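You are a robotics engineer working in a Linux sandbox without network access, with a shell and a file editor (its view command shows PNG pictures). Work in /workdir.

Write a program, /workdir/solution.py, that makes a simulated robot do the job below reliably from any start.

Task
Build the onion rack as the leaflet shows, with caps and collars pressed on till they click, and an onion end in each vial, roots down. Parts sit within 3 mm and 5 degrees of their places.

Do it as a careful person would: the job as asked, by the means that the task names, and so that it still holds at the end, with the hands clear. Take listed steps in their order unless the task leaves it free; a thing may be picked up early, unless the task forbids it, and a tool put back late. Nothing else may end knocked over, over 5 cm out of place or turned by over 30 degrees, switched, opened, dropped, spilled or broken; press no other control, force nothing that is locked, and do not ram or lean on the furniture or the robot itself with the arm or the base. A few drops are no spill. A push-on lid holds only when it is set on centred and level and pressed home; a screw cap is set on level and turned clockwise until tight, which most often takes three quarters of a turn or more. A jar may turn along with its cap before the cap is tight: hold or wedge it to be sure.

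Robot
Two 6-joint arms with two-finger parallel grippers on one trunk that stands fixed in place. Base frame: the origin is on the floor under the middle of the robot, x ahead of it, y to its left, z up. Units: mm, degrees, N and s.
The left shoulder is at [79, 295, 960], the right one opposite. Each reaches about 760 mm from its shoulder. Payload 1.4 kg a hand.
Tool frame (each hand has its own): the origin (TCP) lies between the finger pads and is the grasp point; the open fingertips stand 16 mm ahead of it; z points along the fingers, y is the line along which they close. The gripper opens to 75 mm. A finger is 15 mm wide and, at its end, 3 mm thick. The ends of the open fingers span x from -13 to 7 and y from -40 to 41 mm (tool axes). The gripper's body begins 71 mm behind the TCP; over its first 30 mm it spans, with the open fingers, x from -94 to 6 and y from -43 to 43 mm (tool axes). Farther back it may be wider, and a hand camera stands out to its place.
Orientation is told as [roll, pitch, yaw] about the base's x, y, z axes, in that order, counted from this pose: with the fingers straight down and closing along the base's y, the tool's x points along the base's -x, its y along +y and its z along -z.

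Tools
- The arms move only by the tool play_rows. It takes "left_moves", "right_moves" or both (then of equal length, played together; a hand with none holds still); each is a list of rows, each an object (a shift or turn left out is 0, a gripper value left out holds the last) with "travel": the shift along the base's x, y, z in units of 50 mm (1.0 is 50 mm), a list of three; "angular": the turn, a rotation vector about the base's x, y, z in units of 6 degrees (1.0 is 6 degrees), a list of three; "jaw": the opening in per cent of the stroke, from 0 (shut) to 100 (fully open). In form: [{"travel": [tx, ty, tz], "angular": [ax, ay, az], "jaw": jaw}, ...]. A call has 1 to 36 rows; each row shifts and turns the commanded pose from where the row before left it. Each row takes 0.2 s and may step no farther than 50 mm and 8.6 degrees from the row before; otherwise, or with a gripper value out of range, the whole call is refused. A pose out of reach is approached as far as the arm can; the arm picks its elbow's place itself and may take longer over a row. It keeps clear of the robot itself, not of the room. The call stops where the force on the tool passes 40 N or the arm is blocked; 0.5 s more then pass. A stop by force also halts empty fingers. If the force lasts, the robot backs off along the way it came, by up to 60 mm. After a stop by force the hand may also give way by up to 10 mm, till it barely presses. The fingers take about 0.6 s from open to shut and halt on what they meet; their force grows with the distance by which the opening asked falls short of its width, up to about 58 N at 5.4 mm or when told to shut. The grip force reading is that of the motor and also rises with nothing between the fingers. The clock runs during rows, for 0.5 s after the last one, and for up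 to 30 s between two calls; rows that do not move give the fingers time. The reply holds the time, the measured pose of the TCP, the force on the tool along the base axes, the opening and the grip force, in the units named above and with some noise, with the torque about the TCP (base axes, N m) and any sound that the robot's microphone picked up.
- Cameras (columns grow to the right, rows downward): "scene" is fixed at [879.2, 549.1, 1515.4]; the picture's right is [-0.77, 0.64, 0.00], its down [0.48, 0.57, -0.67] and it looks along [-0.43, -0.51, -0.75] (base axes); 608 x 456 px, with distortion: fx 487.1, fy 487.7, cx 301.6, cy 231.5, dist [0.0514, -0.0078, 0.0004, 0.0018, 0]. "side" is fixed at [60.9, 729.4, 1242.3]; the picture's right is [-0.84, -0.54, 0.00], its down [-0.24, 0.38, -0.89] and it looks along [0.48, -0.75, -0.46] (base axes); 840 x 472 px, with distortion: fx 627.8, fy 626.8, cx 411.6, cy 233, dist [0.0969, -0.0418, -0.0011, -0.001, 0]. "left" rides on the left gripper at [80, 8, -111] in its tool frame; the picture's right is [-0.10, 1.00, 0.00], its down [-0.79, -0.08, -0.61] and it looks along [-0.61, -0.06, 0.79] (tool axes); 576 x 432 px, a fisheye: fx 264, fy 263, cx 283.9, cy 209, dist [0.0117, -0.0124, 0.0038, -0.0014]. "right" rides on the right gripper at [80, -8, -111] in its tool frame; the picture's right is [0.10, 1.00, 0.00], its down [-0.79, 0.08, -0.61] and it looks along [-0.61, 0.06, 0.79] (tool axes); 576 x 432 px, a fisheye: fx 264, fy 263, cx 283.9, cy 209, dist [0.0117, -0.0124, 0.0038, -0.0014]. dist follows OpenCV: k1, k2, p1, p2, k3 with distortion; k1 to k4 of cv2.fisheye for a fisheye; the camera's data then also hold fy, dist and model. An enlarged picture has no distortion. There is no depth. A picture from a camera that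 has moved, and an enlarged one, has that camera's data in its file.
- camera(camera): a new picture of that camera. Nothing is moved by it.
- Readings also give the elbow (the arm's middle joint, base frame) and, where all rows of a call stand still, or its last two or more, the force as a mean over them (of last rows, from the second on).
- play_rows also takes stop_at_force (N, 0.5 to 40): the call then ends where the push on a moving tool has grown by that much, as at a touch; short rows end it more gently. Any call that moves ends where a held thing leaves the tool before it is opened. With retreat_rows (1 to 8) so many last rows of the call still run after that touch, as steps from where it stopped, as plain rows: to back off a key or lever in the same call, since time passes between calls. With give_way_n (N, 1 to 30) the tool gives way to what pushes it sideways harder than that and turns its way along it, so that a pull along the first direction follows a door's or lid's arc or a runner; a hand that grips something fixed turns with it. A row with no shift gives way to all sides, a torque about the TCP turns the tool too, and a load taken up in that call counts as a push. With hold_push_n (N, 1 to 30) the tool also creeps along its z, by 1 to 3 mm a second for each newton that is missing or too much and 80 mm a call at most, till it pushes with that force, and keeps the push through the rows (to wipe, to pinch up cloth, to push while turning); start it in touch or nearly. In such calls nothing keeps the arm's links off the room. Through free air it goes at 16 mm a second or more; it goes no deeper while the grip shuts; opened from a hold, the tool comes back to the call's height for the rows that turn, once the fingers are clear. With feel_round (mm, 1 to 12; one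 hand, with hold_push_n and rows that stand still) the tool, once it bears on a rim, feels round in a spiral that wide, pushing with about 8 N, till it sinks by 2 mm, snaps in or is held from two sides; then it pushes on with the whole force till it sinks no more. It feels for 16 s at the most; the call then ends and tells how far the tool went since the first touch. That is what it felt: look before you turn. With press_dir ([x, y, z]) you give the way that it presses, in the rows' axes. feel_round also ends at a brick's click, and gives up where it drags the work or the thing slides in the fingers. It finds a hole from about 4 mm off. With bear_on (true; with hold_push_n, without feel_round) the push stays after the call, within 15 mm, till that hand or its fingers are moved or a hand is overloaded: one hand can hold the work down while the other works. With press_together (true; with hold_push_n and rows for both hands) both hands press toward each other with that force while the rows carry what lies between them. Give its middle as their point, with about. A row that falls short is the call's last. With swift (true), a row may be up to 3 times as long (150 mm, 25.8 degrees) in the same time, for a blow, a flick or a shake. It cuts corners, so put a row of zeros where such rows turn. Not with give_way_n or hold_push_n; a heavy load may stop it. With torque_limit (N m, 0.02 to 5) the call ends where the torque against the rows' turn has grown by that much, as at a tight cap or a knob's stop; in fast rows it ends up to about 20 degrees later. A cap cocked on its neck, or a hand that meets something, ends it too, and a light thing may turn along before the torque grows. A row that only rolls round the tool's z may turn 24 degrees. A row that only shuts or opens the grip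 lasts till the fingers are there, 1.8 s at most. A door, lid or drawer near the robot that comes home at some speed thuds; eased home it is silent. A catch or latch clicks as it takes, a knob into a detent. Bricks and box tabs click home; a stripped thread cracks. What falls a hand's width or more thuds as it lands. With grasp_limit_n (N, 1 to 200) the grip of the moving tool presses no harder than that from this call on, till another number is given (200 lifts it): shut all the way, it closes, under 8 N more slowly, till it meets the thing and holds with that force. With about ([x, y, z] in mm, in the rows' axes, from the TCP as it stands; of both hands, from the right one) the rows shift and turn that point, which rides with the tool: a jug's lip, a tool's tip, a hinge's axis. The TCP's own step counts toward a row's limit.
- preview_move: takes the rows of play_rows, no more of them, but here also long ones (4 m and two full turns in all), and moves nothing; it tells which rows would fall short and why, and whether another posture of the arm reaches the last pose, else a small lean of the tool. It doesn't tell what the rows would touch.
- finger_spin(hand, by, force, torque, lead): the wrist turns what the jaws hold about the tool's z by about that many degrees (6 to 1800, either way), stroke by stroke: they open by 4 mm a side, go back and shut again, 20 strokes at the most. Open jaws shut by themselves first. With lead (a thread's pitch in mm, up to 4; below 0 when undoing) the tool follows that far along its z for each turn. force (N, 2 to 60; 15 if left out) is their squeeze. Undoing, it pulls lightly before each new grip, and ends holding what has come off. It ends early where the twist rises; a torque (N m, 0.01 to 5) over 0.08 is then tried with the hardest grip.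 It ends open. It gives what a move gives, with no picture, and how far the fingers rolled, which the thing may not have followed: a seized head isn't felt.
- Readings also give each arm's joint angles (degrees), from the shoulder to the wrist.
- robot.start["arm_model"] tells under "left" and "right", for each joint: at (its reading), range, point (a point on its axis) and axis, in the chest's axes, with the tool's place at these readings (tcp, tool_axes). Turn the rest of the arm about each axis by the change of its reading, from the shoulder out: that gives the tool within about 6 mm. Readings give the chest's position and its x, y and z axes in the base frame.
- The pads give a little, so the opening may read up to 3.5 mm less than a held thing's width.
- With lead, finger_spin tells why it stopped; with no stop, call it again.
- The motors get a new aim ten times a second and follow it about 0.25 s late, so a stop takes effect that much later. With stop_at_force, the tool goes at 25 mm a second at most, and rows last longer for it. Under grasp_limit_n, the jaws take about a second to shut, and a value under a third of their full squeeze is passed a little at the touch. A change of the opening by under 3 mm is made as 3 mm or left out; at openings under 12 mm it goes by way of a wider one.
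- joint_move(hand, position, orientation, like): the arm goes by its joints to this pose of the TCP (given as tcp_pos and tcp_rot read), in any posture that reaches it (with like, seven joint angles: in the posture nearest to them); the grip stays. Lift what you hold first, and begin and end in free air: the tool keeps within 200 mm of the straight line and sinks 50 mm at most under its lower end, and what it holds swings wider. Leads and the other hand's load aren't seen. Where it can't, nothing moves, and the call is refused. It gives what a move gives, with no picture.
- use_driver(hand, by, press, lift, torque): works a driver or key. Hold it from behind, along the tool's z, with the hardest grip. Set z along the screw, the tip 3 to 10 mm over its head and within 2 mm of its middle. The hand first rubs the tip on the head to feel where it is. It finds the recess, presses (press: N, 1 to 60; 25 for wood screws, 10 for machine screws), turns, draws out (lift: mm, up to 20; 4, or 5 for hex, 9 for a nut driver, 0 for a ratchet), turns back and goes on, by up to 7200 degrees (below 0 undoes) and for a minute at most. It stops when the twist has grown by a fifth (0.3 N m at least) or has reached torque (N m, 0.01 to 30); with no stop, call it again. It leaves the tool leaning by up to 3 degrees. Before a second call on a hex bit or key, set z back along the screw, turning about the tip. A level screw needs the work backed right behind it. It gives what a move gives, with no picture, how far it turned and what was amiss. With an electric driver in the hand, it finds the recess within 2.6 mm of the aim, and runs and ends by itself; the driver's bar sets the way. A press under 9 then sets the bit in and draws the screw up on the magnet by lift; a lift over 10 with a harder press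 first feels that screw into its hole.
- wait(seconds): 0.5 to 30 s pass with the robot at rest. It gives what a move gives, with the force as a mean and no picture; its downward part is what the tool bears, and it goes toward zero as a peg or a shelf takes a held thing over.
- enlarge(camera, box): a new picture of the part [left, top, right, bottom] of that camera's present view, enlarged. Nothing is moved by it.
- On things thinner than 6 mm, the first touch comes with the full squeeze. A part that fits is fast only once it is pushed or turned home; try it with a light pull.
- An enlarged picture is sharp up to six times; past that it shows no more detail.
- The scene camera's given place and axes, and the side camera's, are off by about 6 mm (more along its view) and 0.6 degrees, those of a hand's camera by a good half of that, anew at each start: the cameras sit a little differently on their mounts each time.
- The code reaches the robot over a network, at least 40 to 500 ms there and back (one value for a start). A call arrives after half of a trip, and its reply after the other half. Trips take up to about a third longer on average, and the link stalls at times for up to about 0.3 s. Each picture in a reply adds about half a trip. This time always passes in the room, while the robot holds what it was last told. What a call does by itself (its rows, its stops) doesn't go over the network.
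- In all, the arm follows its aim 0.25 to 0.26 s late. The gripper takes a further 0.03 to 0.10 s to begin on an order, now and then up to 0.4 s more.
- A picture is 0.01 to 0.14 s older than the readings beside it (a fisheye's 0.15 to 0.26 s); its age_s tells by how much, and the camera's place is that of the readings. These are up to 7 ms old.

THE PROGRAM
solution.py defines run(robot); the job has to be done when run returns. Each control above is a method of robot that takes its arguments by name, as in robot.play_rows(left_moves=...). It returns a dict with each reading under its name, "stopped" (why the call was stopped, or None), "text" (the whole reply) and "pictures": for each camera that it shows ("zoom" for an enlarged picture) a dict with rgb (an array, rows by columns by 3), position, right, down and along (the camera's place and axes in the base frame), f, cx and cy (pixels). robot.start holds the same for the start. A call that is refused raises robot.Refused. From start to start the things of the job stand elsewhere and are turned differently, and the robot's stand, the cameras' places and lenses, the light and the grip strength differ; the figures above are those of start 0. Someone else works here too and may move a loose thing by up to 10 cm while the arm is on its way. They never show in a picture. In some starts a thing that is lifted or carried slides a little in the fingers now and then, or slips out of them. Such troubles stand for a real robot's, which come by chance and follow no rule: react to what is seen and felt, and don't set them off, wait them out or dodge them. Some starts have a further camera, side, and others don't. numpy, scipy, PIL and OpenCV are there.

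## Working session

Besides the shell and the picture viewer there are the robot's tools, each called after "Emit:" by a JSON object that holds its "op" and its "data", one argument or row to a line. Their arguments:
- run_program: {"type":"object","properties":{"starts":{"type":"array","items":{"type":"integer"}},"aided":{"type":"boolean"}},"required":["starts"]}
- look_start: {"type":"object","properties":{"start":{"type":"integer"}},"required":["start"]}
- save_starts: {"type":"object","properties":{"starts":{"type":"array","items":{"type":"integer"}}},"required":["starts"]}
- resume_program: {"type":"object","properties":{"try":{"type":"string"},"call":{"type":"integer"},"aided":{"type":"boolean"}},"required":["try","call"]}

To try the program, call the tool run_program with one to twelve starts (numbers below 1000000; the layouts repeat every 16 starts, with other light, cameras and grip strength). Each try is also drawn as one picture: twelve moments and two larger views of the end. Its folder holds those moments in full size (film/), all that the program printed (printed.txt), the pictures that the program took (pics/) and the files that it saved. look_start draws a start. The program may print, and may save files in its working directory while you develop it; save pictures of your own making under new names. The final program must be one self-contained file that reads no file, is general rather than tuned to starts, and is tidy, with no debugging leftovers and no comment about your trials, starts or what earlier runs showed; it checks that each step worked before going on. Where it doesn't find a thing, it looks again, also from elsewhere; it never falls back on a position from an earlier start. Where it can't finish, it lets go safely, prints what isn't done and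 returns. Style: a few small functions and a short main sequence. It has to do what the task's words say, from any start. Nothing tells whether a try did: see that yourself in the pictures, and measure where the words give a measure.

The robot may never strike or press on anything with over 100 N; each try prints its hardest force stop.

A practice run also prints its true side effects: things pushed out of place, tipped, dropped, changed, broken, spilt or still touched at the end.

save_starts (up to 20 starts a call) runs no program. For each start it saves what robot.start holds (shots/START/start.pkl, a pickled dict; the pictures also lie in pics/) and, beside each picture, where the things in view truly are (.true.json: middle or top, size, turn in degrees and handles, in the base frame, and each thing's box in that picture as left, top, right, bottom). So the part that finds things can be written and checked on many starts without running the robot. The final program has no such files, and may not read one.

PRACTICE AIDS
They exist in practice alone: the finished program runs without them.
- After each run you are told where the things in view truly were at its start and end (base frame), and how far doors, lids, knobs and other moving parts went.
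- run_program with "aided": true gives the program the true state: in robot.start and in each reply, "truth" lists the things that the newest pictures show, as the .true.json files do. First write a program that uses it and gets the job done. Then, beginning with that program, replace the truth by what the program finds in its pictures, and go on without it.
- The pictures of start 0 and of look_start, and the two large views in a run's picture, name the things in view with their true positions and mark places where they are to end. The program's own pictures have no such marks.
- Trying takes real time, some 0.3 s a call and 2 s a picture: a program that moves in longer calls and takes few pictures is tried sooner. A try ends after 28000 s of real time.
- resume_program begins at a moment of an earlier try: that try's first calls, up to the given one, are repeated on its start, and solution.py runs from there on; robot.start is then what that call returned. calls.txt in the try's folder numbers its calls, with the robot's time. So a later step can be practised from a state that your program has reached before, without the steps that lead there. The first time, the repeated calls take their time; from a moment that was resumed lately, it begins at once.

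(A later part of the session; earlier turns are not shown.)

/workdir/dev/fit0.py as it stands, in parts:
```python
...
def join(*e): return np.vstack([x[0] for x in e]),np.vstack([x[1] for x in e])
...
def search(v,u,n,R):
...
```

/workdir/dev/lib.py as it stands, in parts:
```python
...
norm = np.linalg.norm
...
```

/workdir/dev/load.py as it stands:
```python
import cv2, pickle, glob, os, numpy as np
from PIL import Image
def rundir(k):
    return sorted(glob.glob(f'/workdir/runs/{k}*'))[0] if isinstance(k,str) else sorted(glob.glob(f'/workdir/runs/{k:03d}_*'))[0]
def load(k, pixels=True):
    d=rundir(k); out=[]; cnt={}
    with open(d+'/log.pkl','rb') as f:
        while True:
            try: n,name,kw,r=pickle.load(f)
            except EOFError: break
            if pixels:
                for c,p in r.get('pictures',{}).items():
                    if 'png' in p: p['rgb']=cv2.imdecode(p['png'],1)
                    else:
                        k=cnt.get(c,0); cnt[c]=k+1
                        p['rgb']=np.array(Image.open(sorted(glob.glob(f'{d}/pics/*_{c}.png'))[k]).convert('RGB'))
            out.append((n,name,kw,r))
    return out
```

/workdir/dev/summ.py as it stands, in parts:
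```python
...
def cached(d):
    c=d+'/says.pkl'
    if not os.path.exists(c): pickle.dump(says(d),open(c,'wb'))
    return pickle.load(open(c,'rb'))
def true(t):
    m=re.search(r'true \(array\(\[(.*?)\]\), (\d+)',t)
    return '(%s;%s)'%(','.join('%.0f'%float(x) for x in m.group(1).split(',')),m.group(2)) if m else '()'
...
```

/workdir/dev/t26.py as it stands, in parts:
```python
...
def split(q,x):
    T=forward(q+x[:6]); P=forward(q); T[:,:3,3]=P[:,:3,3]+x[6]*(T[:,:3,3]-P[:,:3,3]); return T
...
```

```bash
cd /workdir && cp -r src old/src_d; cd dev && export OMP_NUM_THREADS=1 OPENBLAS_NUM_THREADS=1 && python3 summ.py 019 | cut -c1-250
```

```text
== start40
149 vial r p18>18 pk.86 g30 s.71/.84(-1,-2,-1;8) E S!13.0 s.73/.84(-1,-3,-1;9) E S ok.92
268 collar r p15>15 pk.76 g32 s.70/.78(-5,-60,-20;0) E!4.3 s.70/.71(-7,-58,-27;0) E P
354 onion r p-15>75 pk.86 g9 s.80/.64(-2,-2,1;9) E!92.6 s.79/.65(-3,-2,1;11) E!93.5 s.80/.66(-2,-1,1;10) E!93.6 s.83/.66(-2,-1,-0;10) E!95.0 !406:the_onion_does_not_go_into_its_pla down(-0,1,0;91)
535 onion r p-18>72 pk.85 g9 s.74/.68(-1,-0,2;10) E!93.2 s.81/.72(-1,0,1;6) E!92.6 s.81/.72(-2,-1,1;4) E!93.3 s.76/.73(-3,-0,1;5) E!94.2 !587:the_onion_does_not_go_into_its_pla down(-2,0,0;91)
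637 onion r p-18>72 pk.88 g10 s.85/.62(-1,-0,1;4) E!89.1 s.83/.61(0,-1,-1;4) E S ok.87
== start41
317 onion r p-9>81 pk.85 g10 s.78/.66(-4,-3,3;7) E!91.7 s.81/.67(-4,-3,3;9) E!92.0 s.83/.80(-5,-6,0;3) E S ok.84
383 onion r p-6>84 pk.84 g10 !394:the_rack_is_not_where_it_was_seen s.82/.00(-3,-2,2;1) down(0,1,0;91)
444 onion r p-6>84 pk.85 g10 s.69/.64(-2,-8,3;7) E!91.0 s.73/.62(-2,-9,4;14) E S!47.3 !480:the_onion_cannot_be_put_in_as_it_n s.54/.58(-3,-9,14;31) down(-2,8,-0;91)
552 onion r p-9>81 !554:the_onion_is_not_where_it_was_seen
596 onion r p-18>72 pk.81 g9 s.77/.60(-1,1,1;2) E!93.5 s.78/.66(-2,0,2;6) E S ok.82
== start42
49 post r p18>18 pk.85 g25 s.80/.93(-1,1,-1;8) E!13.0 s.80/.96(0,0,-0;8) E S ok.79
142 cap r p21>21 !145:the_cap_is_not_where_it_was_seen
175 cap r p21>21 !177:the_cap_is_not_where_it_was_seen
392 collar r p6>6 pk.79 g32 s.72/.72(-0,1,-1;7) E!7.3 s.73/.65(-2,0,2;7) E P
423 onion r p-15>75 pk.85 g12 !432:the_onion_slipped_out_of_the_finge
496 onion r p-12>78 !505:the_fingers_did_not_close_properly
== start43
314 onion r p-9>81 pk.80 g10 s.70/.58(-3,-5,2;6) E!93.0 s.77/.56(-3,-3,-1;7) E!94.3 s.81/.63(-2,-1,1;7) E!93.6 s.85/.68(-2,-1,-0;5) E S ok.94
369 onion r p-9>81 pk.79 g9 s.83/.57(-2,-2,0;5) E!94.1 s.85/.56(-3,-2,-0;5) E S ok.85
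402 onion r p-9>81 pk.81 g10 !411:stopped_in_row_6_(right_hand):_the !411:the_onion_slipped_out_of_the_finge
475 onion r p-9>81 !484:the_fingers_did_not_close_properly
514 onion r p-6>84 !523:the_fingers_did_not_close_properly
== start44
188 vial r p30>30 pk.80 g30 s.69/.67(0,0,-0;7) E S!13.2 s.69/.66(-2,-1,-2;12) E S!13.0 s.72/.71(-1,-1,-2;12) E S!14.6 s.73/.66(-0,-1,-1;10) E S ok.91
247 vial r p45>45 pk.78 g30 s.70/.59(-4,-3,0;8) E S !ok.84
336 collar r p45>45 pk.79 g31 s.93/.72(-7,54,-22;0) E!7.1 s.93/.72(-7,54,-24;0) E!7.3 s.93/.70(-6,52,-22;0) E!7.3 s.92/.69(-10,56,-24;0) E P
385 onion r p-12>78 pk.85 g10 s.75/.62(-1,-3,3;10) E!89.1 s.80/.63(-3,-3,0;4) E!90.2 s.86/.63(-6,-3,-0;4) E S ok.88
473 onion r p-9>81 pk.89 g10 s.84/.58(-2,-4,1;8) E!92.5 s.88/.59(-2,-4,1;7) E!93.5 s.91/.58(0,-5,-0;5) E!94.5 s.90/.60(-0,-3,-0;3) E S ok.97
== start45
86 rail r p36>36 !96:the_fingers_did_not_close_properly
394 onion l p-18>72 !397:the_onion_is_not_where_it_was_seen
479 onion l p-12>78 pk.76 g9 s.85/.65(-2,3,1;5) E!94.0 s.84/.62(-1,2,0;6) E!93.7 s.90/.71(-1,2,-0;4) E!94.5 s.89/.62(-2,4,0;4) E!94.7 !532:the_onion_does_not_go_into_its_pla down(2,-1,0;91)
570 onion l p-18>72 pk.80 g9 s.91/.55(1,1,2;6) E!92.8 s.87/.55(0,3,2;7) E!92.1 s.87/.50(2,2,2;7) E!93.0 s.87/.54(1,2,2;7) E!92.8 !622:the_onion_does_not_go_into_its_pla down(1,-1,0;91)
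712 onion l p-12>78 pk.76 g9 s.71/.55(0,0,-0;7) E!90.8 s.74/.67(-2,2,0;5) E!94.2 s.69/.64(0,2,-0;5) E!94.2 s.75/.63(1,2,-1;5) E S ok.88
== start46
252 collar l p21>21 !255:the_collar_is_not_where_it_was_see
== start47
292 collar l p27>27 pk.75 g32 s.79/.67(-19,-50,-24;0) E!6.3 s.80/.61(-19,-50,-29;0) E P
368 onion r p-0>90 pk.80 g10 s.91/.67(-2,1,-1;4) E!89.7 !390:the_onion_cannot_be_put_in_as_it_n s.80/.60(-2,1,-2;15) down(-3,-1,2;91)
428 onion r p-15>75 pk.75 g9 s.76/.59(-2,0,2;4) E!93.2 s.79/.57(-2,0,2;5) E!93.4 s.81/.62(-1,1,1;5) E S ok.87
489 onion l p-18>72 pk.78 g9 s.79/.60(-1,-0,1;4) E!93.1 s.79/.60(-2,1,1;5) E!93.4 s.81/.62(-1,-0,0;6) E S ok.87
```

View /workdir/runs/019_start42/film.png

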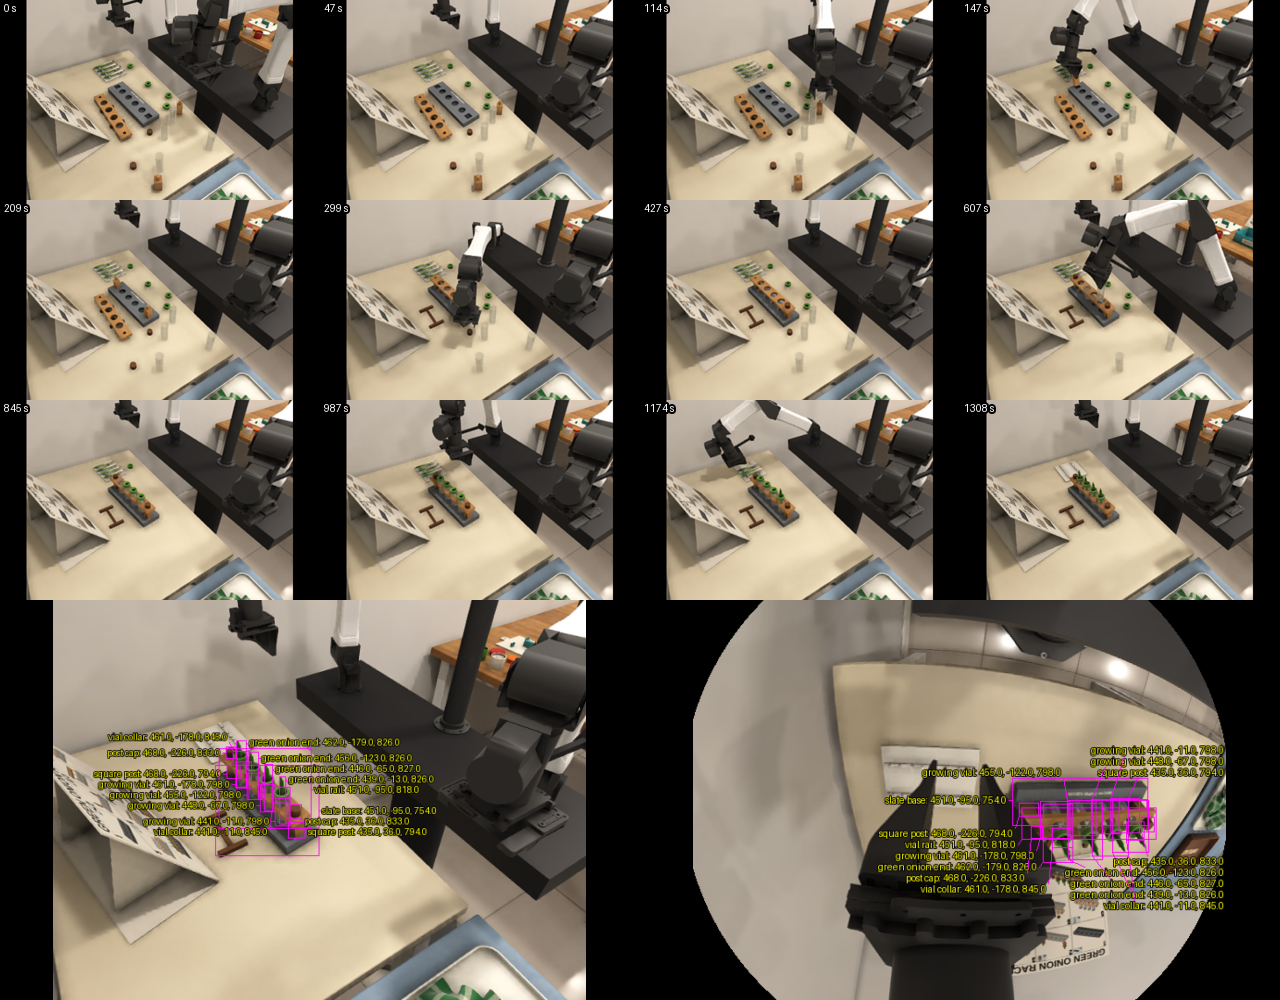

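```bash
cd /workdir/dev && export OMP_NUM_THREADS=1 OPENBLAS_NUM_THREADS=1 && cat > sy.py <<'E'
"""sy.py RUN_startS lo hi [regex]: compact says"""
from summ import *
lo,hi=int(sys.argv[2]),int(sys.argv[3])
for n,t in cached('/workdir/runs/'+sys.argv[1]):
    if lo<=n<=hi and (len(sys.argv)<5 or re.search(sys.argv[4],t)): print(n,re.sub(r'\s+',' ',t).replace('array','').replace('[ ','[').replace(' ]',']')[:170])
E
python3 sy.py 019_start40 354 406; echo; python3 sy.py 019_start45 570 622 'enter|picked'; echo; python3 sy.py 019_start44 473 520 'enter|picked|sink'
```

```text
354  set down onion load 0.73 [1.1 1.1 2.7 0.2 -1.2 0.5] true (([-8.6, 1.1, -0.5]), 91)
354 PLAN onion right final [409 -383 745] -> [512 20 758] cost 9.3 pitch -15>75 hold [-12.6 0. 83.4] t=838 cpu 2
362  picked: moved [-0. 0.3 0.7] share 0.86 gap 9.9 load [0.6 0. -0.1] true (([-8.2, 1.2, -2.]), 91)
365  sight load 0.88 [-2.5 0.7 15.7 -0.1 -9.1 0.4] rack 0.67 [2.9 2.9 -2.9] tilt 9 true (([-1.7, -0.5, -0.2]), 0)
368  sight load 0.80 [-0.3 -0.1 0.5 0.2 -0.2 0.] rack 0.64 [-1.1 -1. 1.] tilt 1 true (([-1.6, -1.5, 1.2]), 9)
371  enter False h 92.6 [2.3 1.9 92.5 0.5 -0.6 -0.2] F [-0.5, -0.9, 5.7] gap 9.9 clicks 0 true (([-0.8, -1.1, 96.5]), 10)
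376  sight load 0.80 [0.2 0.1 0.6 0.1 -0.2 0.1] rack 0.63 [-0.2 -0.7 1.] tilt 0 true (([-3.5, -2.3, 2.]), 11)
379  sight load 0.79 [0.2 0. -2.4 0.1 1.7 0.1] rack 0.65 [-0.1 -0.7 -1.4] tilt 2 true (([-3.2, -2.4, 1.3]), 11)
382  enter False h 93.5 [3.6 2.2 93.3 1. -1.3 -0.2] F [-2.2, -1.7, 6.4] gap 9.9 clicks 0 true (([-1. , -2.1, 96.5]), 9)
387  sight load 0.83 [0.7 0.1 -0.6 0.1 0.5 0.1] rack 0.67 [0.1 0.6 1.3] tilt 0 true (([-3.6, -2.5, 1.5]), 10)
390  sight load 0.80 [0.1 -0. -0.5 0. 0.3 0.] rack 0.66 [0.5 2. -1.8] tilt 0 true (([-1.9, -1. , 1.]), 10)
393  enter False h 93.6 [3.5 3.4 93.5 0.7 -1. 0.2] F [-1.8, -1.1, 4.8] gap 9.9 clicks 0 true (([-0.1, 2. , 95.5]), 11)
398  sight load 0.80 [0.5 -0.1 -1.8 -0. 1.6 -0.1] rack 0.63 [1.2 -0.6 0.9] tilt 2 true (([-2.2, -1.3, 0.7]), 12)
401  sight load 0.83 [-0.2 0. -2.5 0.1 1.7 0.] rack 0.66 [-0.3 -0.2 -1.2] tilt 2 true (([-2.3, -0.8, -0.1]), 10)
404  enter False h 95.0 [4.9 3.4 94.9 1.3 -1.3 -0.1] F [-2.0, -2.0, 5.9] gap 9.9 clicks 0 true (([0.5, -1. , 95.5]), 9)
406 TROUBLE the onion does not go into its place

578  picked: moved [3.2 0.2 -0.4] share 0.80 gap 9.9 load [-0.6 0. 0.3] true (([-0.7, -0.1, -0.6]), 91)
587  enter False h 92.8 [1.7 0.1 92.8 -0.2 -0.6 0.1] F [-2.1, 1.7, 4.4] gap 9.9 clicks 0 true (([11.6, 54.5, 0.4]), 0)
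598  enter False h 92.1 [3.3 -3.1 92. -0.9 -1. 0.2] F [-1.0, 0.6, 5.2] gap 9.9 clicks 0 true (([13.1, 54.6, 1.6]), 1)
609  enter False h 93.0 [2.2 -2.6 92.9 -0.4 -0.8 0.1] F [-0.4, 2.5, 6.6] gap 9.9 clicks 0 true (([13.3, 54.6, 1.4]), 1)
620  enter False h 92.8 [1.3 -2.6 92.7 -0.2 -0.7 -0.2] F [0.8, 0.1, 6.3] gap 9.9 clicks 0 true (([12.3, 54.6, 1.4]), 0)

481  picked: moved [-3.9 5.5 1.3] share 0.89 gap 10.4 load [-0.5 0. 1.4] true (([0.5, 3.3, 2.5]), 90)
490  enter False h 92.5 [5.4 0.6 92.3 0.5 -1.6 -0.2] F [0.3, 0.2, 5.4] gap 10.4 clicks 0 true (([-2.3, 53.9, 1.4]), 6)
501  enter False h 93.5 [5.8 0.6 93.4 0.1 -1.7 0.1] F [-1.4, 0.2, 5.7] gap 10.4 clicks 0 true (([-2.1, 53.9, 1.4]), 6)
512  enter False h 94.5 [4.5 0.1 94.4 0.1 -2.3 0.1] F [-0.3, -1.1, 5.6] gap 10.2 clicks 0 true (([-2.5, 54.9, 1.3]), 6)
```

```bash
cd /workdir/dev && export OMP_NUM_THREADS=1 OPENBLAS_NUM_THREADS=1 && cat fits.py | head -30; python3 fits.py 019_start40:363-369 4 0.6 | head
```

```text
"""fits.py run calls(comma list or a-b) [cols scale] [-b]: draws the fits (blue before, red after) in the pictures of those calls"""
from dbg import *
import pickle
from load import rundir
def records(key):
    with open(rundir(key)+'/log.pkl','rb') as f:
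        while True:
            try: yield pickle.load(f)
            except EOFError: return
def show(key,want):
    pics={}; ims={}; notes={}
    for n,name,kw,r in records(key):
        if name in('camera','enlarge') and n in want:
            pics[n]=p=list(r['pictures'].values())[0]; p['rgb']=cv2.imdecode(p['png'],1); ims[n]=p['rgb'].copy(); cv2.putText(ims[n],key[-2:]+':'+str(n),(4,20),0,.7,(255,0,255),2)
        if name=='note' and kw.get('what')=='align' and kw['pic'] in pics:
            N=notes.setdefault(kw['pic'],{}); k=kw['things'][0][0]
            if k not in N or kw['share']-.12>N[k]['share']: N[k]=kw
    for n,N in notes.items():
        for line,(k,kw) in enumerate(N.items()):
            v=View(pics[n]); v.pose=kw['pose']
            for piece in hand_pieces(kw['gap']): v.cover(carry(kw['tool'],piece))
            oth=[Thing(*t) for t in kw['others']]
            try:
                if '-b' in sys.argv: draw(v,[Thing(*t) for t in kw['things']],oth,(0,80,255),ims[n])
                draw(v,[Thing(k_,kw['move']@p,s) for k_,p,s in kw['things']],oth,(255,0,0) if line==0 else (255,255,0),ims[n])
            except Exception as e: print(e)
            cv2.putText(ims[n],'%s %.2f'%(k,kw['share']),(4,42+22*line),0,.7,(255,0,255),2)
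    return list(ims.values())
if __name__=='__main__':
    ims=[]; a=[]
```

View /tmp/m1.png

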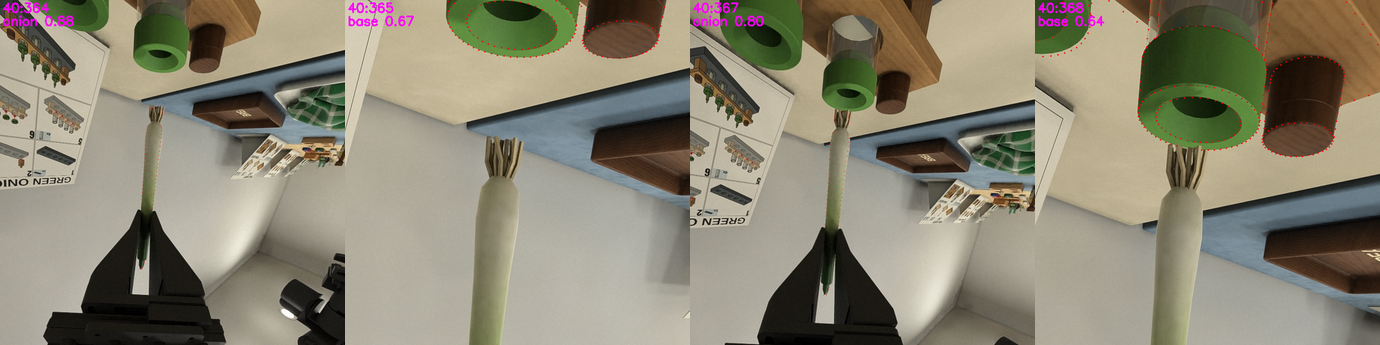

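```bash
cd /workdir/dev && export OMP_NUM_THREADS=1 OPENBLAS_NUM_THREADS=1 && python3 - <<'E'
from summ import *
import numpy as np
for s in range(40,48):
    o=[]; first=False
    for n,t in cached(f'/workdir/runs/019_start{s}'):
        if t.startswith('PLAN'): kind=t.split()[1]; first=True; p=re.search(r'pitch (\S+)',t).group(1)
        if 'sight' in t and kind=='onion' and first:
            first=False; v=np.array(re.search(r'\[(.*?)\]',t).group(1).split(),float)
            o.append('%s fit%+.0f true%s'%(p.split('>')[1],v[4],true(t).split(';')[-1][:-1]))
    print(s,' | '.join(o))
E
cat bench_sight.py | head -50; cat mksight.py | head -40
```

```text
40 75 fit-9 true0 | 72 fit-3 true1 | 72 fit-2 true0 | 72 fit-10 true1 | 72 fit-4 true1 | 72 fit-2 true0
41 81 fit-11 true4 | 84 fit-5 true1 | 84 fit-3 true1 | 84 fit-7 true1 | 75 fit-2 true0 | 72 fit-2 true1
42 75 fit-4 true1 | 75 fit-18 true6 | 84 fit-5 true2 | 75 fit-3 true0
43 81 fit-7 true2 | 81 fit-6 true1 | 81 fit+1 true1 | 81 fit-1 true1
44 78 fit-11 true1 | 81 fit-3 true1 | 81 fit+2 true1 | 81 fit-8 true1
45 93 fit-3 true0 | 72 fit-4 true1 | 78 fit-5 true0 | 72 fit-5 true0 | 72 fit-3 true0 | 78 fit-5 true0
46 84 fit+4 true1 | 84 fit-2 true1 | 84 fit-2 true2 | 84 fit+0 true1
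47 87 fit-5 true1 | 87 fit-1 true1 | 90 fit-5 true1 | 75 fit-4 true1 | 72 fit-4 true0
"""bench_sight.py [kinds] [NAME=value...]: errors of the load's place relative to the rack, old and new"""
from cases import *
import lib,time
from multiprocessing import Pool
KN={'post':'square post','rail':'vial rail','vial':'growing vial','onion':'green onion end','cap':'post cap','collar':'vial collar'}
def error(c,load,base):
    b=c['base']; B=shift(*b['centre'][:2],740)@turn('z',b['yaw'])
    if B[:3,0]@base[:3,0]<0: B=B@turn('z',180)
    T=[t for t in c['truth'] if t['name']==KN[load.kind]]
    if not T: return None
    E=[carry(base@inv(B),[t['centre']])[0]-load.middle for t in T]; k=np.argmin(norm(E,axis=1)); e=E[k]
    if norm(e)>22: return None
    t=c['fits'][0]['tool']; y=t[:3,1]*[1,1,0]; y/=norm(y); f=np.cross(y,Z)
    return np.array([e@f,e@y,e[2],T[k]['tilt']-tilt_of(load.pose)])
def one(c):
    cv2.setNumThreads(1)
    F=c['fits']; v=view_of(c); t0=time.time()
    old=max(F[:-1],key=lambda k:k['share']-.12*(k is not F[0])); eo=error(c,result(old)[0],result(F[-1])[0].pose)
    if eo is None: return None
    class A: pass
    a=A(); a.mount=inv(v.tool)@v.pose; a.load=things_of(F[0]['things'])[0].moved(inv(v.tool)); rack=things_of(F[-1]['things'])
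    if '-t' in sys.argv:
        held=a.load.moved(v.tool); e=error(c,held,result(F[-1])[0].pose)
        if e is None: return None
        y=v.tool[:3,1]*[1,1,0]; y/=norm(y); f=np.cross(y,Z); r=np.random.default_rng(c['n']).normal(size=2)*2
        a.load=held.moved(inv(v.tool)@shift((e[0]+r[0])*f+(e[2]+r[1])*Z))
    s1=lib.look_at_load(a,v,rack); held=a.load.moved(v.tool)
    s2=lib.refit(v,rack,[held],F[-1]['pivot'],F[-1]['spread'],F[-1]['reach'])
    return c['key'][-2:],c['n'],c['kind'],eo,error(c,held,rack[0].pose),s1,s2,time.time()-t0,draw(v,rack,[held],(255,255,0),draw(v,[held],rack))
if __name__=='__main__':
    kinds=[a for a in sys.argv[1:] if a in KN] or list(KN); pat=([a for a in sys.argv[1:] if a[0]=='0'] or [''])[0]
    for a in sys.argv[1:]:
        if '=' in a: setattr(lib,a.split('=')[0],float(a.split('=')[1]))
    for kind in kinds:
        with Pool(2) as P: R=[r for r in P.imap(one,cases(pat,'sight',kind)) if r and r[4] is not None]
        eo,en=np.array([r[3] for r in R]),np.array([r[4] for r in R])
        print(kind,len(R),'old mean',eo.mean(0),'sd',eo.std(0),'| new mean',en.mean(0),'sd',en.std(0),'shares',np.percentile([r[5:7] for r in R],[5,50],axis=0).T.ravel(),'%.1fs'%np.mean([r[7] for r in R]))
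        print('   worst',*['%s:%d%s%.2f/%.2f'%(r[0],r[1],r[4].round().astype(int).tolist(),r[5],r[6]) for r in sorted(R,key=lambda r:-norm(r[4]))[:5]],flush=True)
        mont([r[8] for r in sorted(R,key=lambda r:-norm(r[4]))[:8]],'/tmp/m1.png',4,.9)
"""mksight.py RUN: camera poses relative to the true base, with the motor angles, from all pictures that show the base well"""
from dbg import *
from fits import records
import pickle,glob,os
from multiprocessing import Pool
def one(d):
    cv2.setNumThreads(1)
    key=os.path.basename(d); out=dict(key=key,rows=[],cal={}); pics={}; b=None
    for n,name,kw,r in records(key):
        if name=='start': arms={s:Arm(Fake({**r,'pictures':load_start_pics(key)}),s) for s in('left','right')}
        for t in r.get('truth',[]):
            if t['name']=='slate base': b=t
        if name=='play_rows':
            side='left' if 'left_moves' in kw else 'right'; a=arms[side]; a.reply=r; m=a.joints(a.reading); a.q=np.clip(a.q,m-PLAY,m+PLAY)
        if name in('camera','enlarge'):
            p=list(r['pictures'].values())[0]; a=arms[kw['camera']]; pics[n]=(p,a.side,a.reply,a.q.copy(),b)
        if name=='note' and kw.get('what')=='cal': out['cal'][kw['side']]={**kw,'shoulder':arms[kw['side']].shoulder,'given':arms[kw['side']].given_mount}
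        jobs=[]
        if name=='note' and kw.get('what')=='stock':
            T=[Thing(k,P,s) for k,P,s in kw['things']]; jobs=[(m,pose,tool,gap,T[:kw['rack']],[]) for m,pose,tool,gap in kw['views']]
        if name=='note' and kw.get('what')=='align' and kw['things'][0][0]=='base' and kw['share']>.6:
            jobs=[(kw['pic'],kw['pose'],kw['tool'],kw['gap'],[Thing(k,kw['move']@P,s) for k,P,s in kw['things']],[Thing(*t) for t in kw['others']])]
        for m,pose,tool,gap,rack,others in jobs:
            p,side,reply,q,bb=pics.pop(m); p['rgb']=cv2.imdecode(p['png'],1); v=View(p); v.pose=pose
            for piece in hand_pieces(gap): v.cover(carry(tool,piece))
            rack=[t.moved(np.eye(4)) for t in rack]; shown=v.shows(v.project(rack[0].skin)).mean()
            if shown<(.6 if v.fisheye is not None else .15) or len(rack)>4: continue
            for k in range(2): s=refit(v,rack,others,shift(rack[0].middle),[6,6,6,2,2,2],12 if k==0 else 3)
            if s<.7: continue
            B=shift(*bb['centre'][:2],740)@turn('z',bb['yaw'])
            if B[:3,0]@rack[0].pose[:3,0]<0: B=B@turn('z',180)
            out['rows'].append(dict(n=m,side=side,q=q,joints=reply[side+'_joint angles'],B=B,seen=inv(rack[0].pose)@v.pose,wide=v.fisheye is not None,share=s,shown=shown,gap=gap))
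    return out
if __name__=='__main__':
    with Pool(2) as P: R=P.map(one,sorted(glob.glob('/workdir/runs/%s*'%sys.argv[1])),1)
    pickle.dump(R,open('/tmp/sight_%s.pkl'%sys.argv[1],'wb'))
    for S in R: print(S['key'],[(s,sum(r['side']==s and r['wide'] for r in S['rows']),sum(r['side']==s and not r['wide'] for r in S['rows'])) for s in('left','right')])
```

```bash
cd /workdir/dev && export OMP_NUM_THREADS=1 OPENBLAS_NUM_THREADS=1 && python3 sy.py 019_start42 423 535 'PLAN|picked|TROU'; python3 sy.py 019_start43 402 560 'PLAN|picked|TROU'; cat track.py | head -20; python3 track.py 019_start43 405 412 onion | cut -c1-250; python3 fits.py 019_start42:425,427,498,500 019_start43:404,406,477,479 019_start41:554 019_start45:396,397 4 0.6 -b
```

```text
423 PLAN onion right final [442 -353 758] -> [445 -11 758] cost 8.8 pitch -15>75 hold [-8.6 1.5 82.3] t=899 cpu 2
431  picked: moved [-3.4 -0.6 1.6] share 0.85 gap 12.2 load [-0.4 0. 0.2] true (([-1.2, 1.5, -2.2]), 90)
432 TROUBLE the onion slipped out of the fingers
474 PLAN onion right final [448 -469 758] -> [445 -12 758] cost 8.6 pitch -15>75 hold [-8.6 1.5 82.3] t=1008 cpu 2
482  picked: moved [-1.5 0.2 1.8] share 0.79 gap 10.0 load [-1.3 0. -0.] true (([3.7, 0.1, -1.2]), 91)
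496 PLAN onion right final [444 -427 758] -> [450 -68 758] cost 9.3 pitch -12>78 hold [-8.8 0. 81.9] t=1072 cpu 2
505 TROUBLE the fingers did not close properly on the onion
533 PLAN onion right final [444 -432 758] -> [451 -67 758] cost 10.1 pitch -15>75 hold [-8.2 3. 82.3] t=1147 cpu 2
402 PLAN onion right final [477 -262 758] -> [404 29 758] cost 9.6 pitch -9>81 hold [-8.8 -1.5 81.4] t=778 cpu 1
410  picked: moved [-3.5 2.2 2.5] share 0.81 gap 10.3 load [0.1 0. 0.4] true (([-0.7, 1.4, -1.6]), 91)
411 TROUBLE the onion slipped out of the fingers
453 PLAN onion right final [482 -220 758] -> [406 29 758] cost 10.1 pitch -9>81 hold [-8.8 -1.5 81.4] t=880 cpu 2
461  picked: moved [-1.9 1.3 2.2] share 0.75 gap 10.1 load [0.1 0. 2.7] true (([-0.5, 0.2, -3.5]), 90)
475 PLAN onion right final [483 -263 758] -> [421 -23 758] cost 10.8 pitch -9>81 hold [-8.8 -1.5 81.4] t=940 cpu 1
484 TROUBLE the fingers did not close properly on the onion
514 PLAN onion right final [484 -261 759] -> [423 -23 758] cost 12.5 pitch -6>84 hold [-11.3 2. 81.2] t=1021 cpu 1
523 TROUBLE the fingers did not close properly on the onion
553 PLAN onion right final [484 -261 759] -> [424 -23 758] cost 15.4 pitch -9>81 hold [-12.1 -4.4 82.] t=1118 cpu 1
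"""track.py RUN lo hi word: the true place of the named thing nearest the working hand, call by call"""
import sys,numpy as np
from load import load
lo,hi,word=int(sys.argv[2]),int(sys.argv[3]),sys.argv[4]; side='left'
for n,name,kw,r in load(sys.argv[1],False):
    if name=='play_rows': side='left' if 'left_moves' in kw else 'right'; tcp=r[side+'_tcp_pos']
    if not lo<=n<=hi: continue
    if name=='note' and kw.get('what')=='say': print('     ',kw['text'][:140])
    if name=='note': continue
    T=sorted([t for t in r.get('truth',[]) if word in t['name']],key=lambda t:np.linalg.norm(np.subtract(t['centre'],tcp)))
    t=T and (T[0]['centre'],T[0]['yaw'],T[0]['tilt'])
    if name=='play_rows': print(n,len(kw[side+'_moves']),tcp,r[side+'_tcp_rot'],'gap',r[side+'_finger_gap'],t,r.get('heard',''),r['stopped'] or '')
    else: print(n,name,t)
405 7 [481.9, -264.4, 785.0] [9.9, 8.0, -5.2] gap 27.8 ([470.0, -261.0, 759.0], -100.0, 90)  
406 enlarge ([470.0, -261.0, 759.0], -100.0, 90)
407 4 [482.8, -263.1, 775.2] [9.8, 7.4, -4.9] gap 27.8 ([470.0, -261.0, 759.0], -100.0, 90)  
408 4 [483.1, -264.6, 765.7] [9.8, 7.4, -5.0] gap 27.8 ([470.0, -261.0, 759.0], -100.0, 90)  
409 6 [482.0, -265.9, 763.9] [9.4, 7.6, -4.9] gap 10.3 ([470.0, -262.0, 759.0], -99.0, 90)  
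410 7 [479.9, -264.9, 786.5] [9.3, 8.4, -4.7] gap 10.3 ([467.0, -262.0, 781.0], -99.0, 91)  
        picked: moved [-3.5  2.2  2.5] share 0.81 gap 10.3 load [0.1 0.  0.4] true (array([-0.7,  1.4, -1.6]), 91)
411 34 [479.4, -266.5, 875.2] [9.1, 8.0, -4.8] gap 0.0 ([478.0, -263.0, 759.0], 80.0, 90)  stopped in row 6 (right hand): the held thing left the tool; the commanded pose is now the measured one
      TROUBLE the onion slipped out of the fingers
412 15 [265.6, -383.4, 996.3] [-1.1, 0.0, 2.7] gap 0.0 ([478.0, -263.0, 759.0], 80.0, 90)  
```

View /tmp/m1.png

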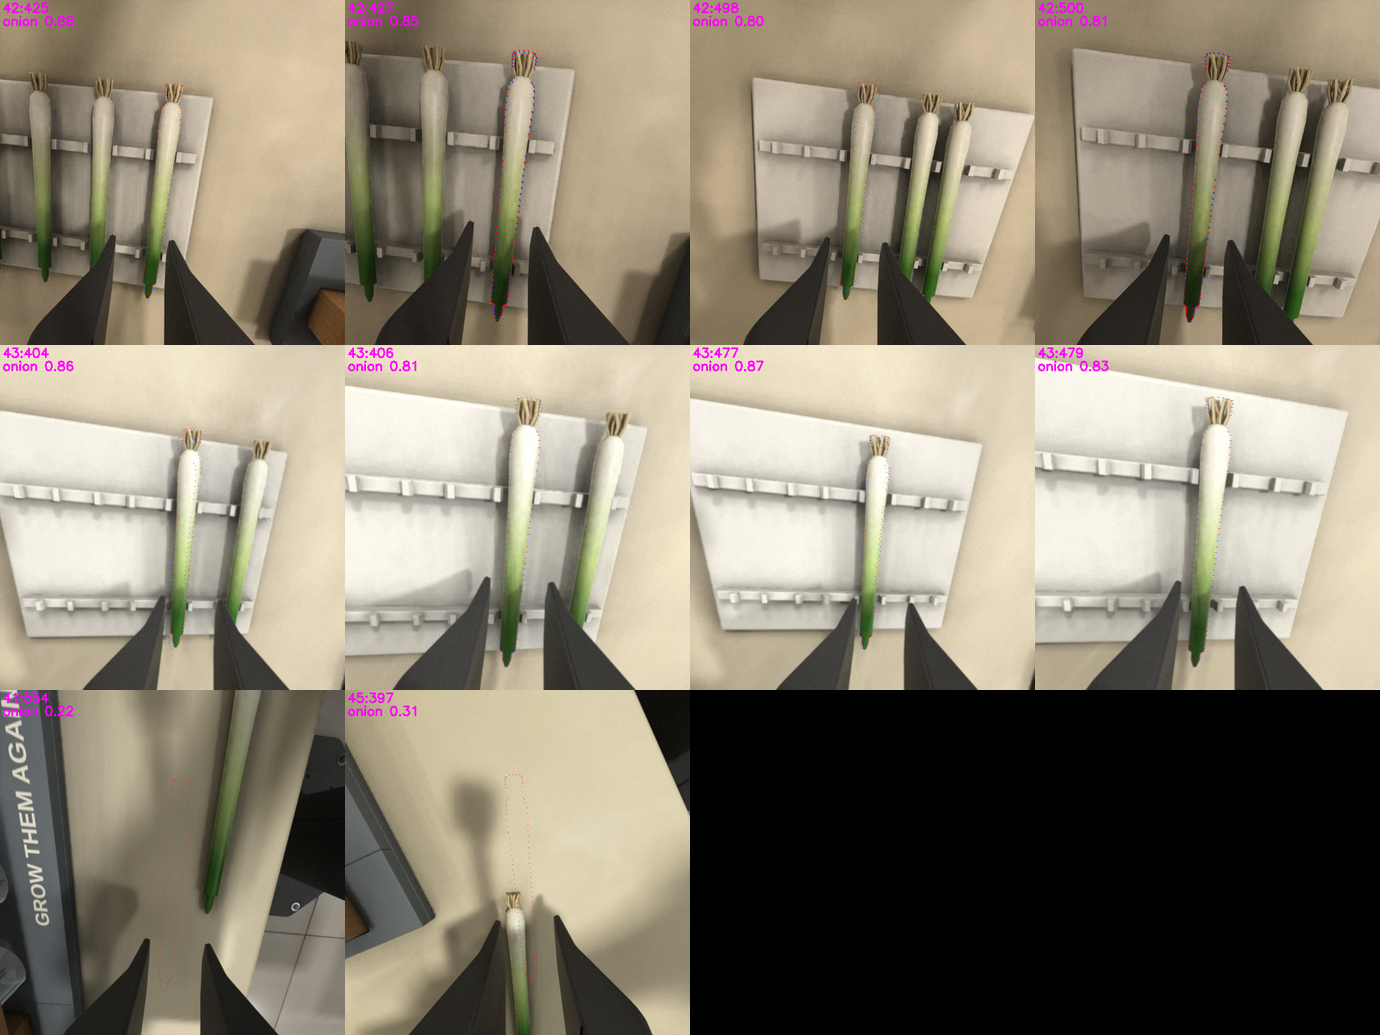

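```bash
cd /workdir/dev && export OMP_NUM_THREADS=1 OPENBLAS_NUM_THREADS=1 && cat > t35.py <<'E'
"""all onion picks: gap after closing, after lifting, lateral error"""
import sys,re,numpy as np
from load import load
for key in sys.argv[1:]:
    L=[l for l in load(key,False)]; o=[]; C=[l for l in L if l[1]=='play_rows']
    for i,(n,name,kw,r) in enumerate(C):
        if kw.get('grasp_limit_n',60)<10:
            s='left' if 'left_moves' in kw else 'right'; tcp=np.array(r[s+'_tcp_pos'])
            def near(r):
                T=[t for t in r.get('truth',[]) if 'onion' in t['name']]; return np.array(min(T,key=lambda t:np.linalg.norm(t['centre']-tcp))['centre'])
            a,b=near(C[i-1][3]),near(r)
            o.append('%d%s g%.1f/%.1f/%.1f f%.1f mv%s'%(n,'c' if a[2]>752 else 't',r[s+'_finger_gap'],C[i+1][3][s+'_finger_gap'],C[i+2][3][s+'_finger_gap'],r[s+'_grip_force'],(b-a).astype(int).tolist()[1:]))
    print(key[-2:],' | '.join(o))
E
python3 t35.py 019_start4{0,1,2,3,4,5,6,7}; python3 track.py 019_start41 525 555 onion | grep -v "^ " | awk '{print}' | cut -c1-130 | tail -12
```

```text
40 345c g10.5/10.5/10.5 f7.0 mv[-1, 0] | 361t g9.9/9.9/9.9 f23.2 mv[0, 0] | 463t g9.9/9.9/9.9 f26.5 mv[2, 0] | 485c g10.2/10.2/10.2 f6.7 mv[-1, 0] | 503t g9.9/9.9/9.9 f21.3 mv[-1, 0] | 526c g10.5/10.5/10.5 f6.5 mv[1, 0] | 542t g9.9/9.9/9.9 f22.9 mv[1, 0] | 644t g10.5/10.5/10.5 f4.1 mv[2, 0] | 677c g10.5/10.5/10.5 f7.0 mv[-1, 0] | 695t g10.2/10.2/10.2 f6.0 mv[0, 0]
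41 324c g10.1/10.1/10.1 f7.4 mv[-1, 0] | 368c g9.8/9.8/9.8 f32.5 mv[1, 0] | 390c g10.5/10.5/10.5 f6.9 mv[1, 0] | 451c g10.5/10.5/10.5 f6.8 mv[1, 0] | 537t g10.5/10.5/10.5 f3.9 mv[-1, -1] | 603t g9.8/9.8/9.8 f27.2 mv[0, 0]
42 430c g12.6/12.2/0.0 f6.9 mv[-1, 0] | 481c g10.0/10.0/10.0 f19.8 mv[0, 0] | 503c g20.4/28.4/28.4 f5.7 mv[1, 0] | 540c g12.2/10.0/10.0 f6.8 mv[-1, 0] | 562c g10.7/10.7/10.7 f2.9 mv[-1, 0] | 584c g10.4/10.4/10.4 f7.0 mv[1, 0]
43 321c g10.3/10.3/10.3 f6.9 mv[0, 0] | 376c g9.8/9.8/9.8 f24.9 mv[0, 0] | 409c g10.3/10.3/0.0 f7.3 mv[-1, 0] | 460c g10.1/10.1/10.1 f21.4 mv[1, 0] | 482c g13.9/28.1/28.1 f5.7 mv[2, 0] | 521c g13.7/27.6/27.6 f6.9 mv[0, 0] | 560c g10.1/10.1/10.1 f21.4 mv[0, 0]
44 392c g10.9/10.9/10.9 f3.0 mv[2, 0] | 436c g10.7/10.7/10.7 f4.2 mv[2, 0] | 458c g10.2/10.2/10.2 f7.4 mv[2, 1] | 480c g10.4/10.4/10.4 f6.8 mv[2, 0]
45 362c g10.2/10.2/10.2 f6.4 mv[1, 0] | 384c g9.9/9.9/9.9 f24.6 mv[1, 0] | 446t g10.2/10.2/10.2 f7.5 mv[-2, -1] | 469c g10.5/10.5/10.5 f6.4 mv[0, 0] | 487t g9.9/9.9/9.9 f23.7 mv[-3, 0] | 577t g9.9/9.9/9.9 f22.5 mv[1, -1] | 679t g9.9/9.9/9.9 f23.0 mv[0, 0] | 702c g9.9/9.9/9.9 f18.3 mv[1, 1] | 720t g9.9/9.9/9.9 f22.7 mv[-2, 0]
46 375c g9.6/9.6/9.6 f26.1 mv[2, 0] | 397c g10.4/10.4/10.4 f5.6 mv[0, 0] | 419c g10.4/10.4/10.4 f6.5 mv[0, 0] | 441c g10.4/10.4/10.4 f5.2 mv[-1, 0]
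47 331c g10.3/10.3/10.3 f6.3 mv[-2, 0] | 353c g9.9/9.9/9.9 f22.5 mv[1, 0] | 375c g10.4/10.4/10.4 f4.2 mv[-1, 1] | 435t g9.9/9.9/9.9 f22.3 mv[0, 0] | 479c g10.4/10.4/10.4 f6.7 mv[1, 0] | 497t g9.9/9.9/9.9 f22.3 mv[1, -1]
544 enlarge ([410.0, -19.0, 938.0], -34.0, 2)
545 5 [409.4, -27.6, 937.2] [9.9, -68.6, 60.3] gap 10.5 ([408.0, -19.0, 929.0], -34.0, 4)  
546 3 [411.0, -26.5, 935.4] [9.2, -68.9, 60.9] gap 10.5 ([410.0, -18.0, 927.0], -34.0, 4)  
547 8 [409.9, -27.6, 910.9] [10.1, -67.3, 59.5] gap 10.5 ([409.0, -19.0, 903.0], -35.0, 1)  
548 16 [411.7, -24.7, 864.1] [8.6, -68.6, 61.3] gap 10.5 ([411.0, -16.0, 856.0], -35.0, 2)  
549 2 [412.7, -24.2, 864.0] [8.1, -68.4, 61.6] gap 10.5 ([412.0, -16.0, 856.0], -35.0, 2)  
550 2 [413.1, -24.3, 864.2] [7.8, -68.4, 61.7] gap 28.3 ([410.0, -16.0, 826.0], -29.0, 0)  
551 8 [414.9, -23.7, 900.1] [6.8, -68.8, 62.7] gap 28.3 ([410.0, -16.0, 826.0], -29.0, 0)  
552 enlarge ([410.0, -16.0, 826.0], -29.0, 0)
553 26 [298.8, 58.0, 815.7] [-0.3, 12.0, 89.5] gap 28.3 ([275.0, -14.0, 746.0], 179.0, 91)  
554 enlarge ([275.0, -14.0, 746.0], 179.0, 91)
555 24 [273.3, -379.2, 997.9] [-1.5, 3.5, -1.1] gap 28.3 ([410.0, -16.0, 826.0], -29.0, 0)  
```

```bash
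cd /workdir/dev && export OMP_NUM_THREADS=1 OPENBLAS_NUM_THREADS=1 && python3 - <<'E'
from load import load
for key,ns in (('019_start43',(321,376,409,460,482)),('019_start42',(430,481,503,540,562))):
    C=[l for l in load(key,False) if l[1]=='play_rows']
    for i,(n,name,kw,r) in enumerate(C):
        if n in ns:
            s='left' if 'left_moves' in kw else 'right'
            print(key[-2:],n,' '.join('%.1f/%.0fN'%(c[3][s+'_finger_gap'],c[3][s+'_grip_force']) for c in C[i-1:i+8]),'dt %.1f'%(r['clock']-C[i-1][3]['clock']))
    print([c[3]['text'] for c in C if c[0]==ns[1]][0][:700])
E
```

```text
43 321 27.8/0N 10.3/7N 10.3/7N 10.3/6N 10.3/6N 10.3/7N 10.3/7N 10.3/6N 10.3/6N dt 3.1
43 376 28.3/0N 9.8/25N 9.8/25N 9.8/25N 9.8/24N 9.8/25N 9.8/26N 9.8/25N 9.8/26N dt 3.1
43 409 27.8/0N 10.3/7N 10.3/7N 0.0/32N 0.0/32N 0.0/32N 0.0/32N 0.0/32N 0.0/32N dt 3.0
43 460 26.9/0N 10.1/21N 10.1/21N 10.1/22N 10.1/21N 10.1/21N 10.1/21N 10.1/22N 10.1/21N dt 3.1
43 482 27.8/0N 13.9/6N 28.1/0N 28.1/0N 28.1/0N 28.1/0N 28.1/0N 28.1/0N 28.1/0N dt 6.7
clock: 739.2
left_tcp_pos: [268.8, 377.6, 1002.1]
left_tcp_rot: [-1.1, 1.2, 0.2]
left_ft_force: [0.1, -0.3, -0.9]
left_mean force: [0.24, -0.12, -0.02]
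left_torque: [0.0, 0.0, 0.0]
left_finger_gap: 46.1
left_grip_force: 0.1
left_joint angles: [-17.5, -0.2, 0.0, 100.0, 81.6, 89.3, -17.4]
left_elbow: [78.0, 306.0, 1224.0]
right_tcp_pos: [475.2, -301.9, 763.4]
right_tcp_rot: [-0.3, 8.6, -6.6]
right_ft_force: [0.9, -0.5, 2.0]
right_mean force: [-2.48, -0.34, 1.57]
right_torque: [0.01, -0.04, -0.01]
right_finger_gap: 9.8
right_grip_force: 24.9
right_joint angles: [-1.1, 63.6, 0.0, 59.4, 65.6, 89.5, 5.5]
right_elbow: [316.0, -305.1, 1078.0]
right joints allow a turn about the tool's z of: [110.0, 
42 430 28.2/0N 12.6/7N 12.2/6N 0.0/8N 0.0/8N 0.0/8N 0.0/8N 0.0/8N 0.0/8N dt 6.7
42 481 28.6/0N 10.0/20N 10.0/20N 10.0/20N 10.0/19N 10.0/20N 10.0/19N 10.0/20N 10.0/20N dt 3.3
42 503 28.1/0N 20.4/6N 28.4/0N 28.4/0N 28.4/0N 28.4/0N 28.4/0N 28.4/0N 28.4/0N dt 2.5
42 540 28.7/0N 12.2/7N 10.0/21N 10.0/20N 10.0/20N 10.0/21N 10.0/21N 10.0/20N 10.0/21N dt 6.7
42 562 28.1/0N 10.7/3N 10.7/3N 10.7/3N 10.7/3N 10.7/3N 10.7/3N 10.5/3N 10.5/2N dt 3.1
clock: 1045.3
left_tcp_pos: [267.3, 374.9, 995.9]
left_tcp_rot: [-1.4, 4.3, 2.3]
left_ft_force: [0.3, 0.5, 0.2]
left_mean force: [1.43, -0.1, 0.23]
left_torque: [0.05, -0.01, 0.04]
left_finger_gap: 74.6
left_grip_force: 0.0
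left_joint angles: [-17.1, 2.1, 0.0, 99.8, 82.7, 89.7, -14.8]
left_elbow: [88.2, 308.9, 1223.9]
right_tcp_pos: [451.9, -466.7, 766.3]
right_tcp_rot: [-11.8, 14.4, -0.2]
right_ft_force: [-8.6, 1.3, 2.0]
right_mean force: [-5.65, 1.3, 2.22]
right_torque: [-0.01, -0.14, -0.03]
right_finger_gap: 10.0
right_grip_force: 19.8
right_joint angles: [-15.6, 68.2, 0.0, 52.1, 70.4, 105.2, -15.5]
right_elbow: [315.1, -371.1, 1058.1]
right joints allow a turn about the tool's z of: [140
```

```bash
cd /workdir/dev && export OMP_NUM_THREADS=1 OPENBLAS_NUM_THREADS=1 && python3 sy.py 019_start42 140 215 'PLAN|TROU|STOCK|picked' | cut -c1-150; python3 sy.py 019_start45 86 150 'PLAN|TROU|picked|sight'; python3 track.py 019_start45 92 96 rail | cut -c1-150;  python3 fits.py 019_start42:143-145,176,177 019_start46:254,255 019_start41:393,394 019_start45:89,91 4 0.5 -b
```

```text
142 PLAN cap right final [472 105 748] -> [473 -224 824] cost 16.6 pitch 21>21 hold [-1.8 -2.2 20.5] t=249 cpu 1
145 TROUBLE the cap is not where it was seen
175 STOCK 8s base [455.7 -94.8 754.] [0.68, 0.69, 0.75, 0.77] rack 5 cap[471, 104] collar[325, 15] collar[276, -44] collar[319, -179] collar[325, -384
175 PLAN cap right final [471 104 748] -> [473 -225 824] cost 22.5 pitch 21>21 hold [-1.8 -2.2 20.5] t=359 cpu 1
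177 TROUBLE the cap is not where it was seen
207 STOCK 7s base [455.4 -94.2 754.] [0.71, 0.69, 0.75, 0.74] rack 5 cap[471, 104] collar[325, 15] collar[276, -44] collar[319, -179] collar[325, -384
207 PLAN cap left relay [471 104 748] -> [345 -90 743] cost 3.2 pitch 6>6 hold [-0.8 -0.1 21.] t=427 cpu 3
86 PLAN rail right final [670 -75 758] -> [508 -101 812] cost 10.8 pitch 36>36 hold [-56. 4.7 13.3] t=112 cpu 0
96 TROUBLE the fingers did not close properly on the rail
126 PLAN rail right final [679 -72 757] -> [511 -103 812] cost 18.3 pitch 45>45 hold [0. 4.8 12.6] t=273 cpu 0
134  picked: moved [-0.3 -0.7 -3.1] share 0.87 gap 23.6 load [1.9 0. -0.1] true (([9.3, 0.5, -0.1]), 25)
136  sight load 0.86 [-5.3 -0.3 8.8 1.4 -24. -0.9] rack 0.80 [-0.9 -0.4 0.8] tilt 24 true (([-0.5, 0.8, -0.3]), 24)
138  sight load 0.81 [0.1 0. -0.1 0. 0.1 -0.] rack 0.82 [0.4 -0.2 -0.9] tilt 1 true (([-0. , 0. , -0.3]), 2)
146 PLAN cap left final [633 112 748] -> [540 26 824] cost 3.1 pitch 33>33 hold [-4.1 1.5 19.7] t=239 cpu 1
92 4 [668.1, -119.8, 782.0] [-0.1, -38.7, -1.1] gap 49.9 ([671.0, -71.0, 758.0], -90.0, 0)  
93 4 [673.0, -117.9, 780.4] [0.7, -39.6, -2.1] gap 49.9 ([670.0, -71.0, 758.0], -90.0, 0)  
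94 6 [675.8, -116.8, 782.0] [1.1, -40.2, -2.5] gap 21.4 ([682.0, -69.0, 758.0], -90.0, 0)  
95 2 [676.2, -117.1, 782.9] [1.1, -40.3, -2.6] gap 50.2 ([682.0, -69.0, 758.0], -90.0, 0)  
96 9 [679.8, -121.0, 816.7] [1.0, -40.3, -3.0] gap 50.2 ([682.0, -69.0, 758.0], -90.0, 0)  
      TROUBLE the fingers did not close properly on the rail
```

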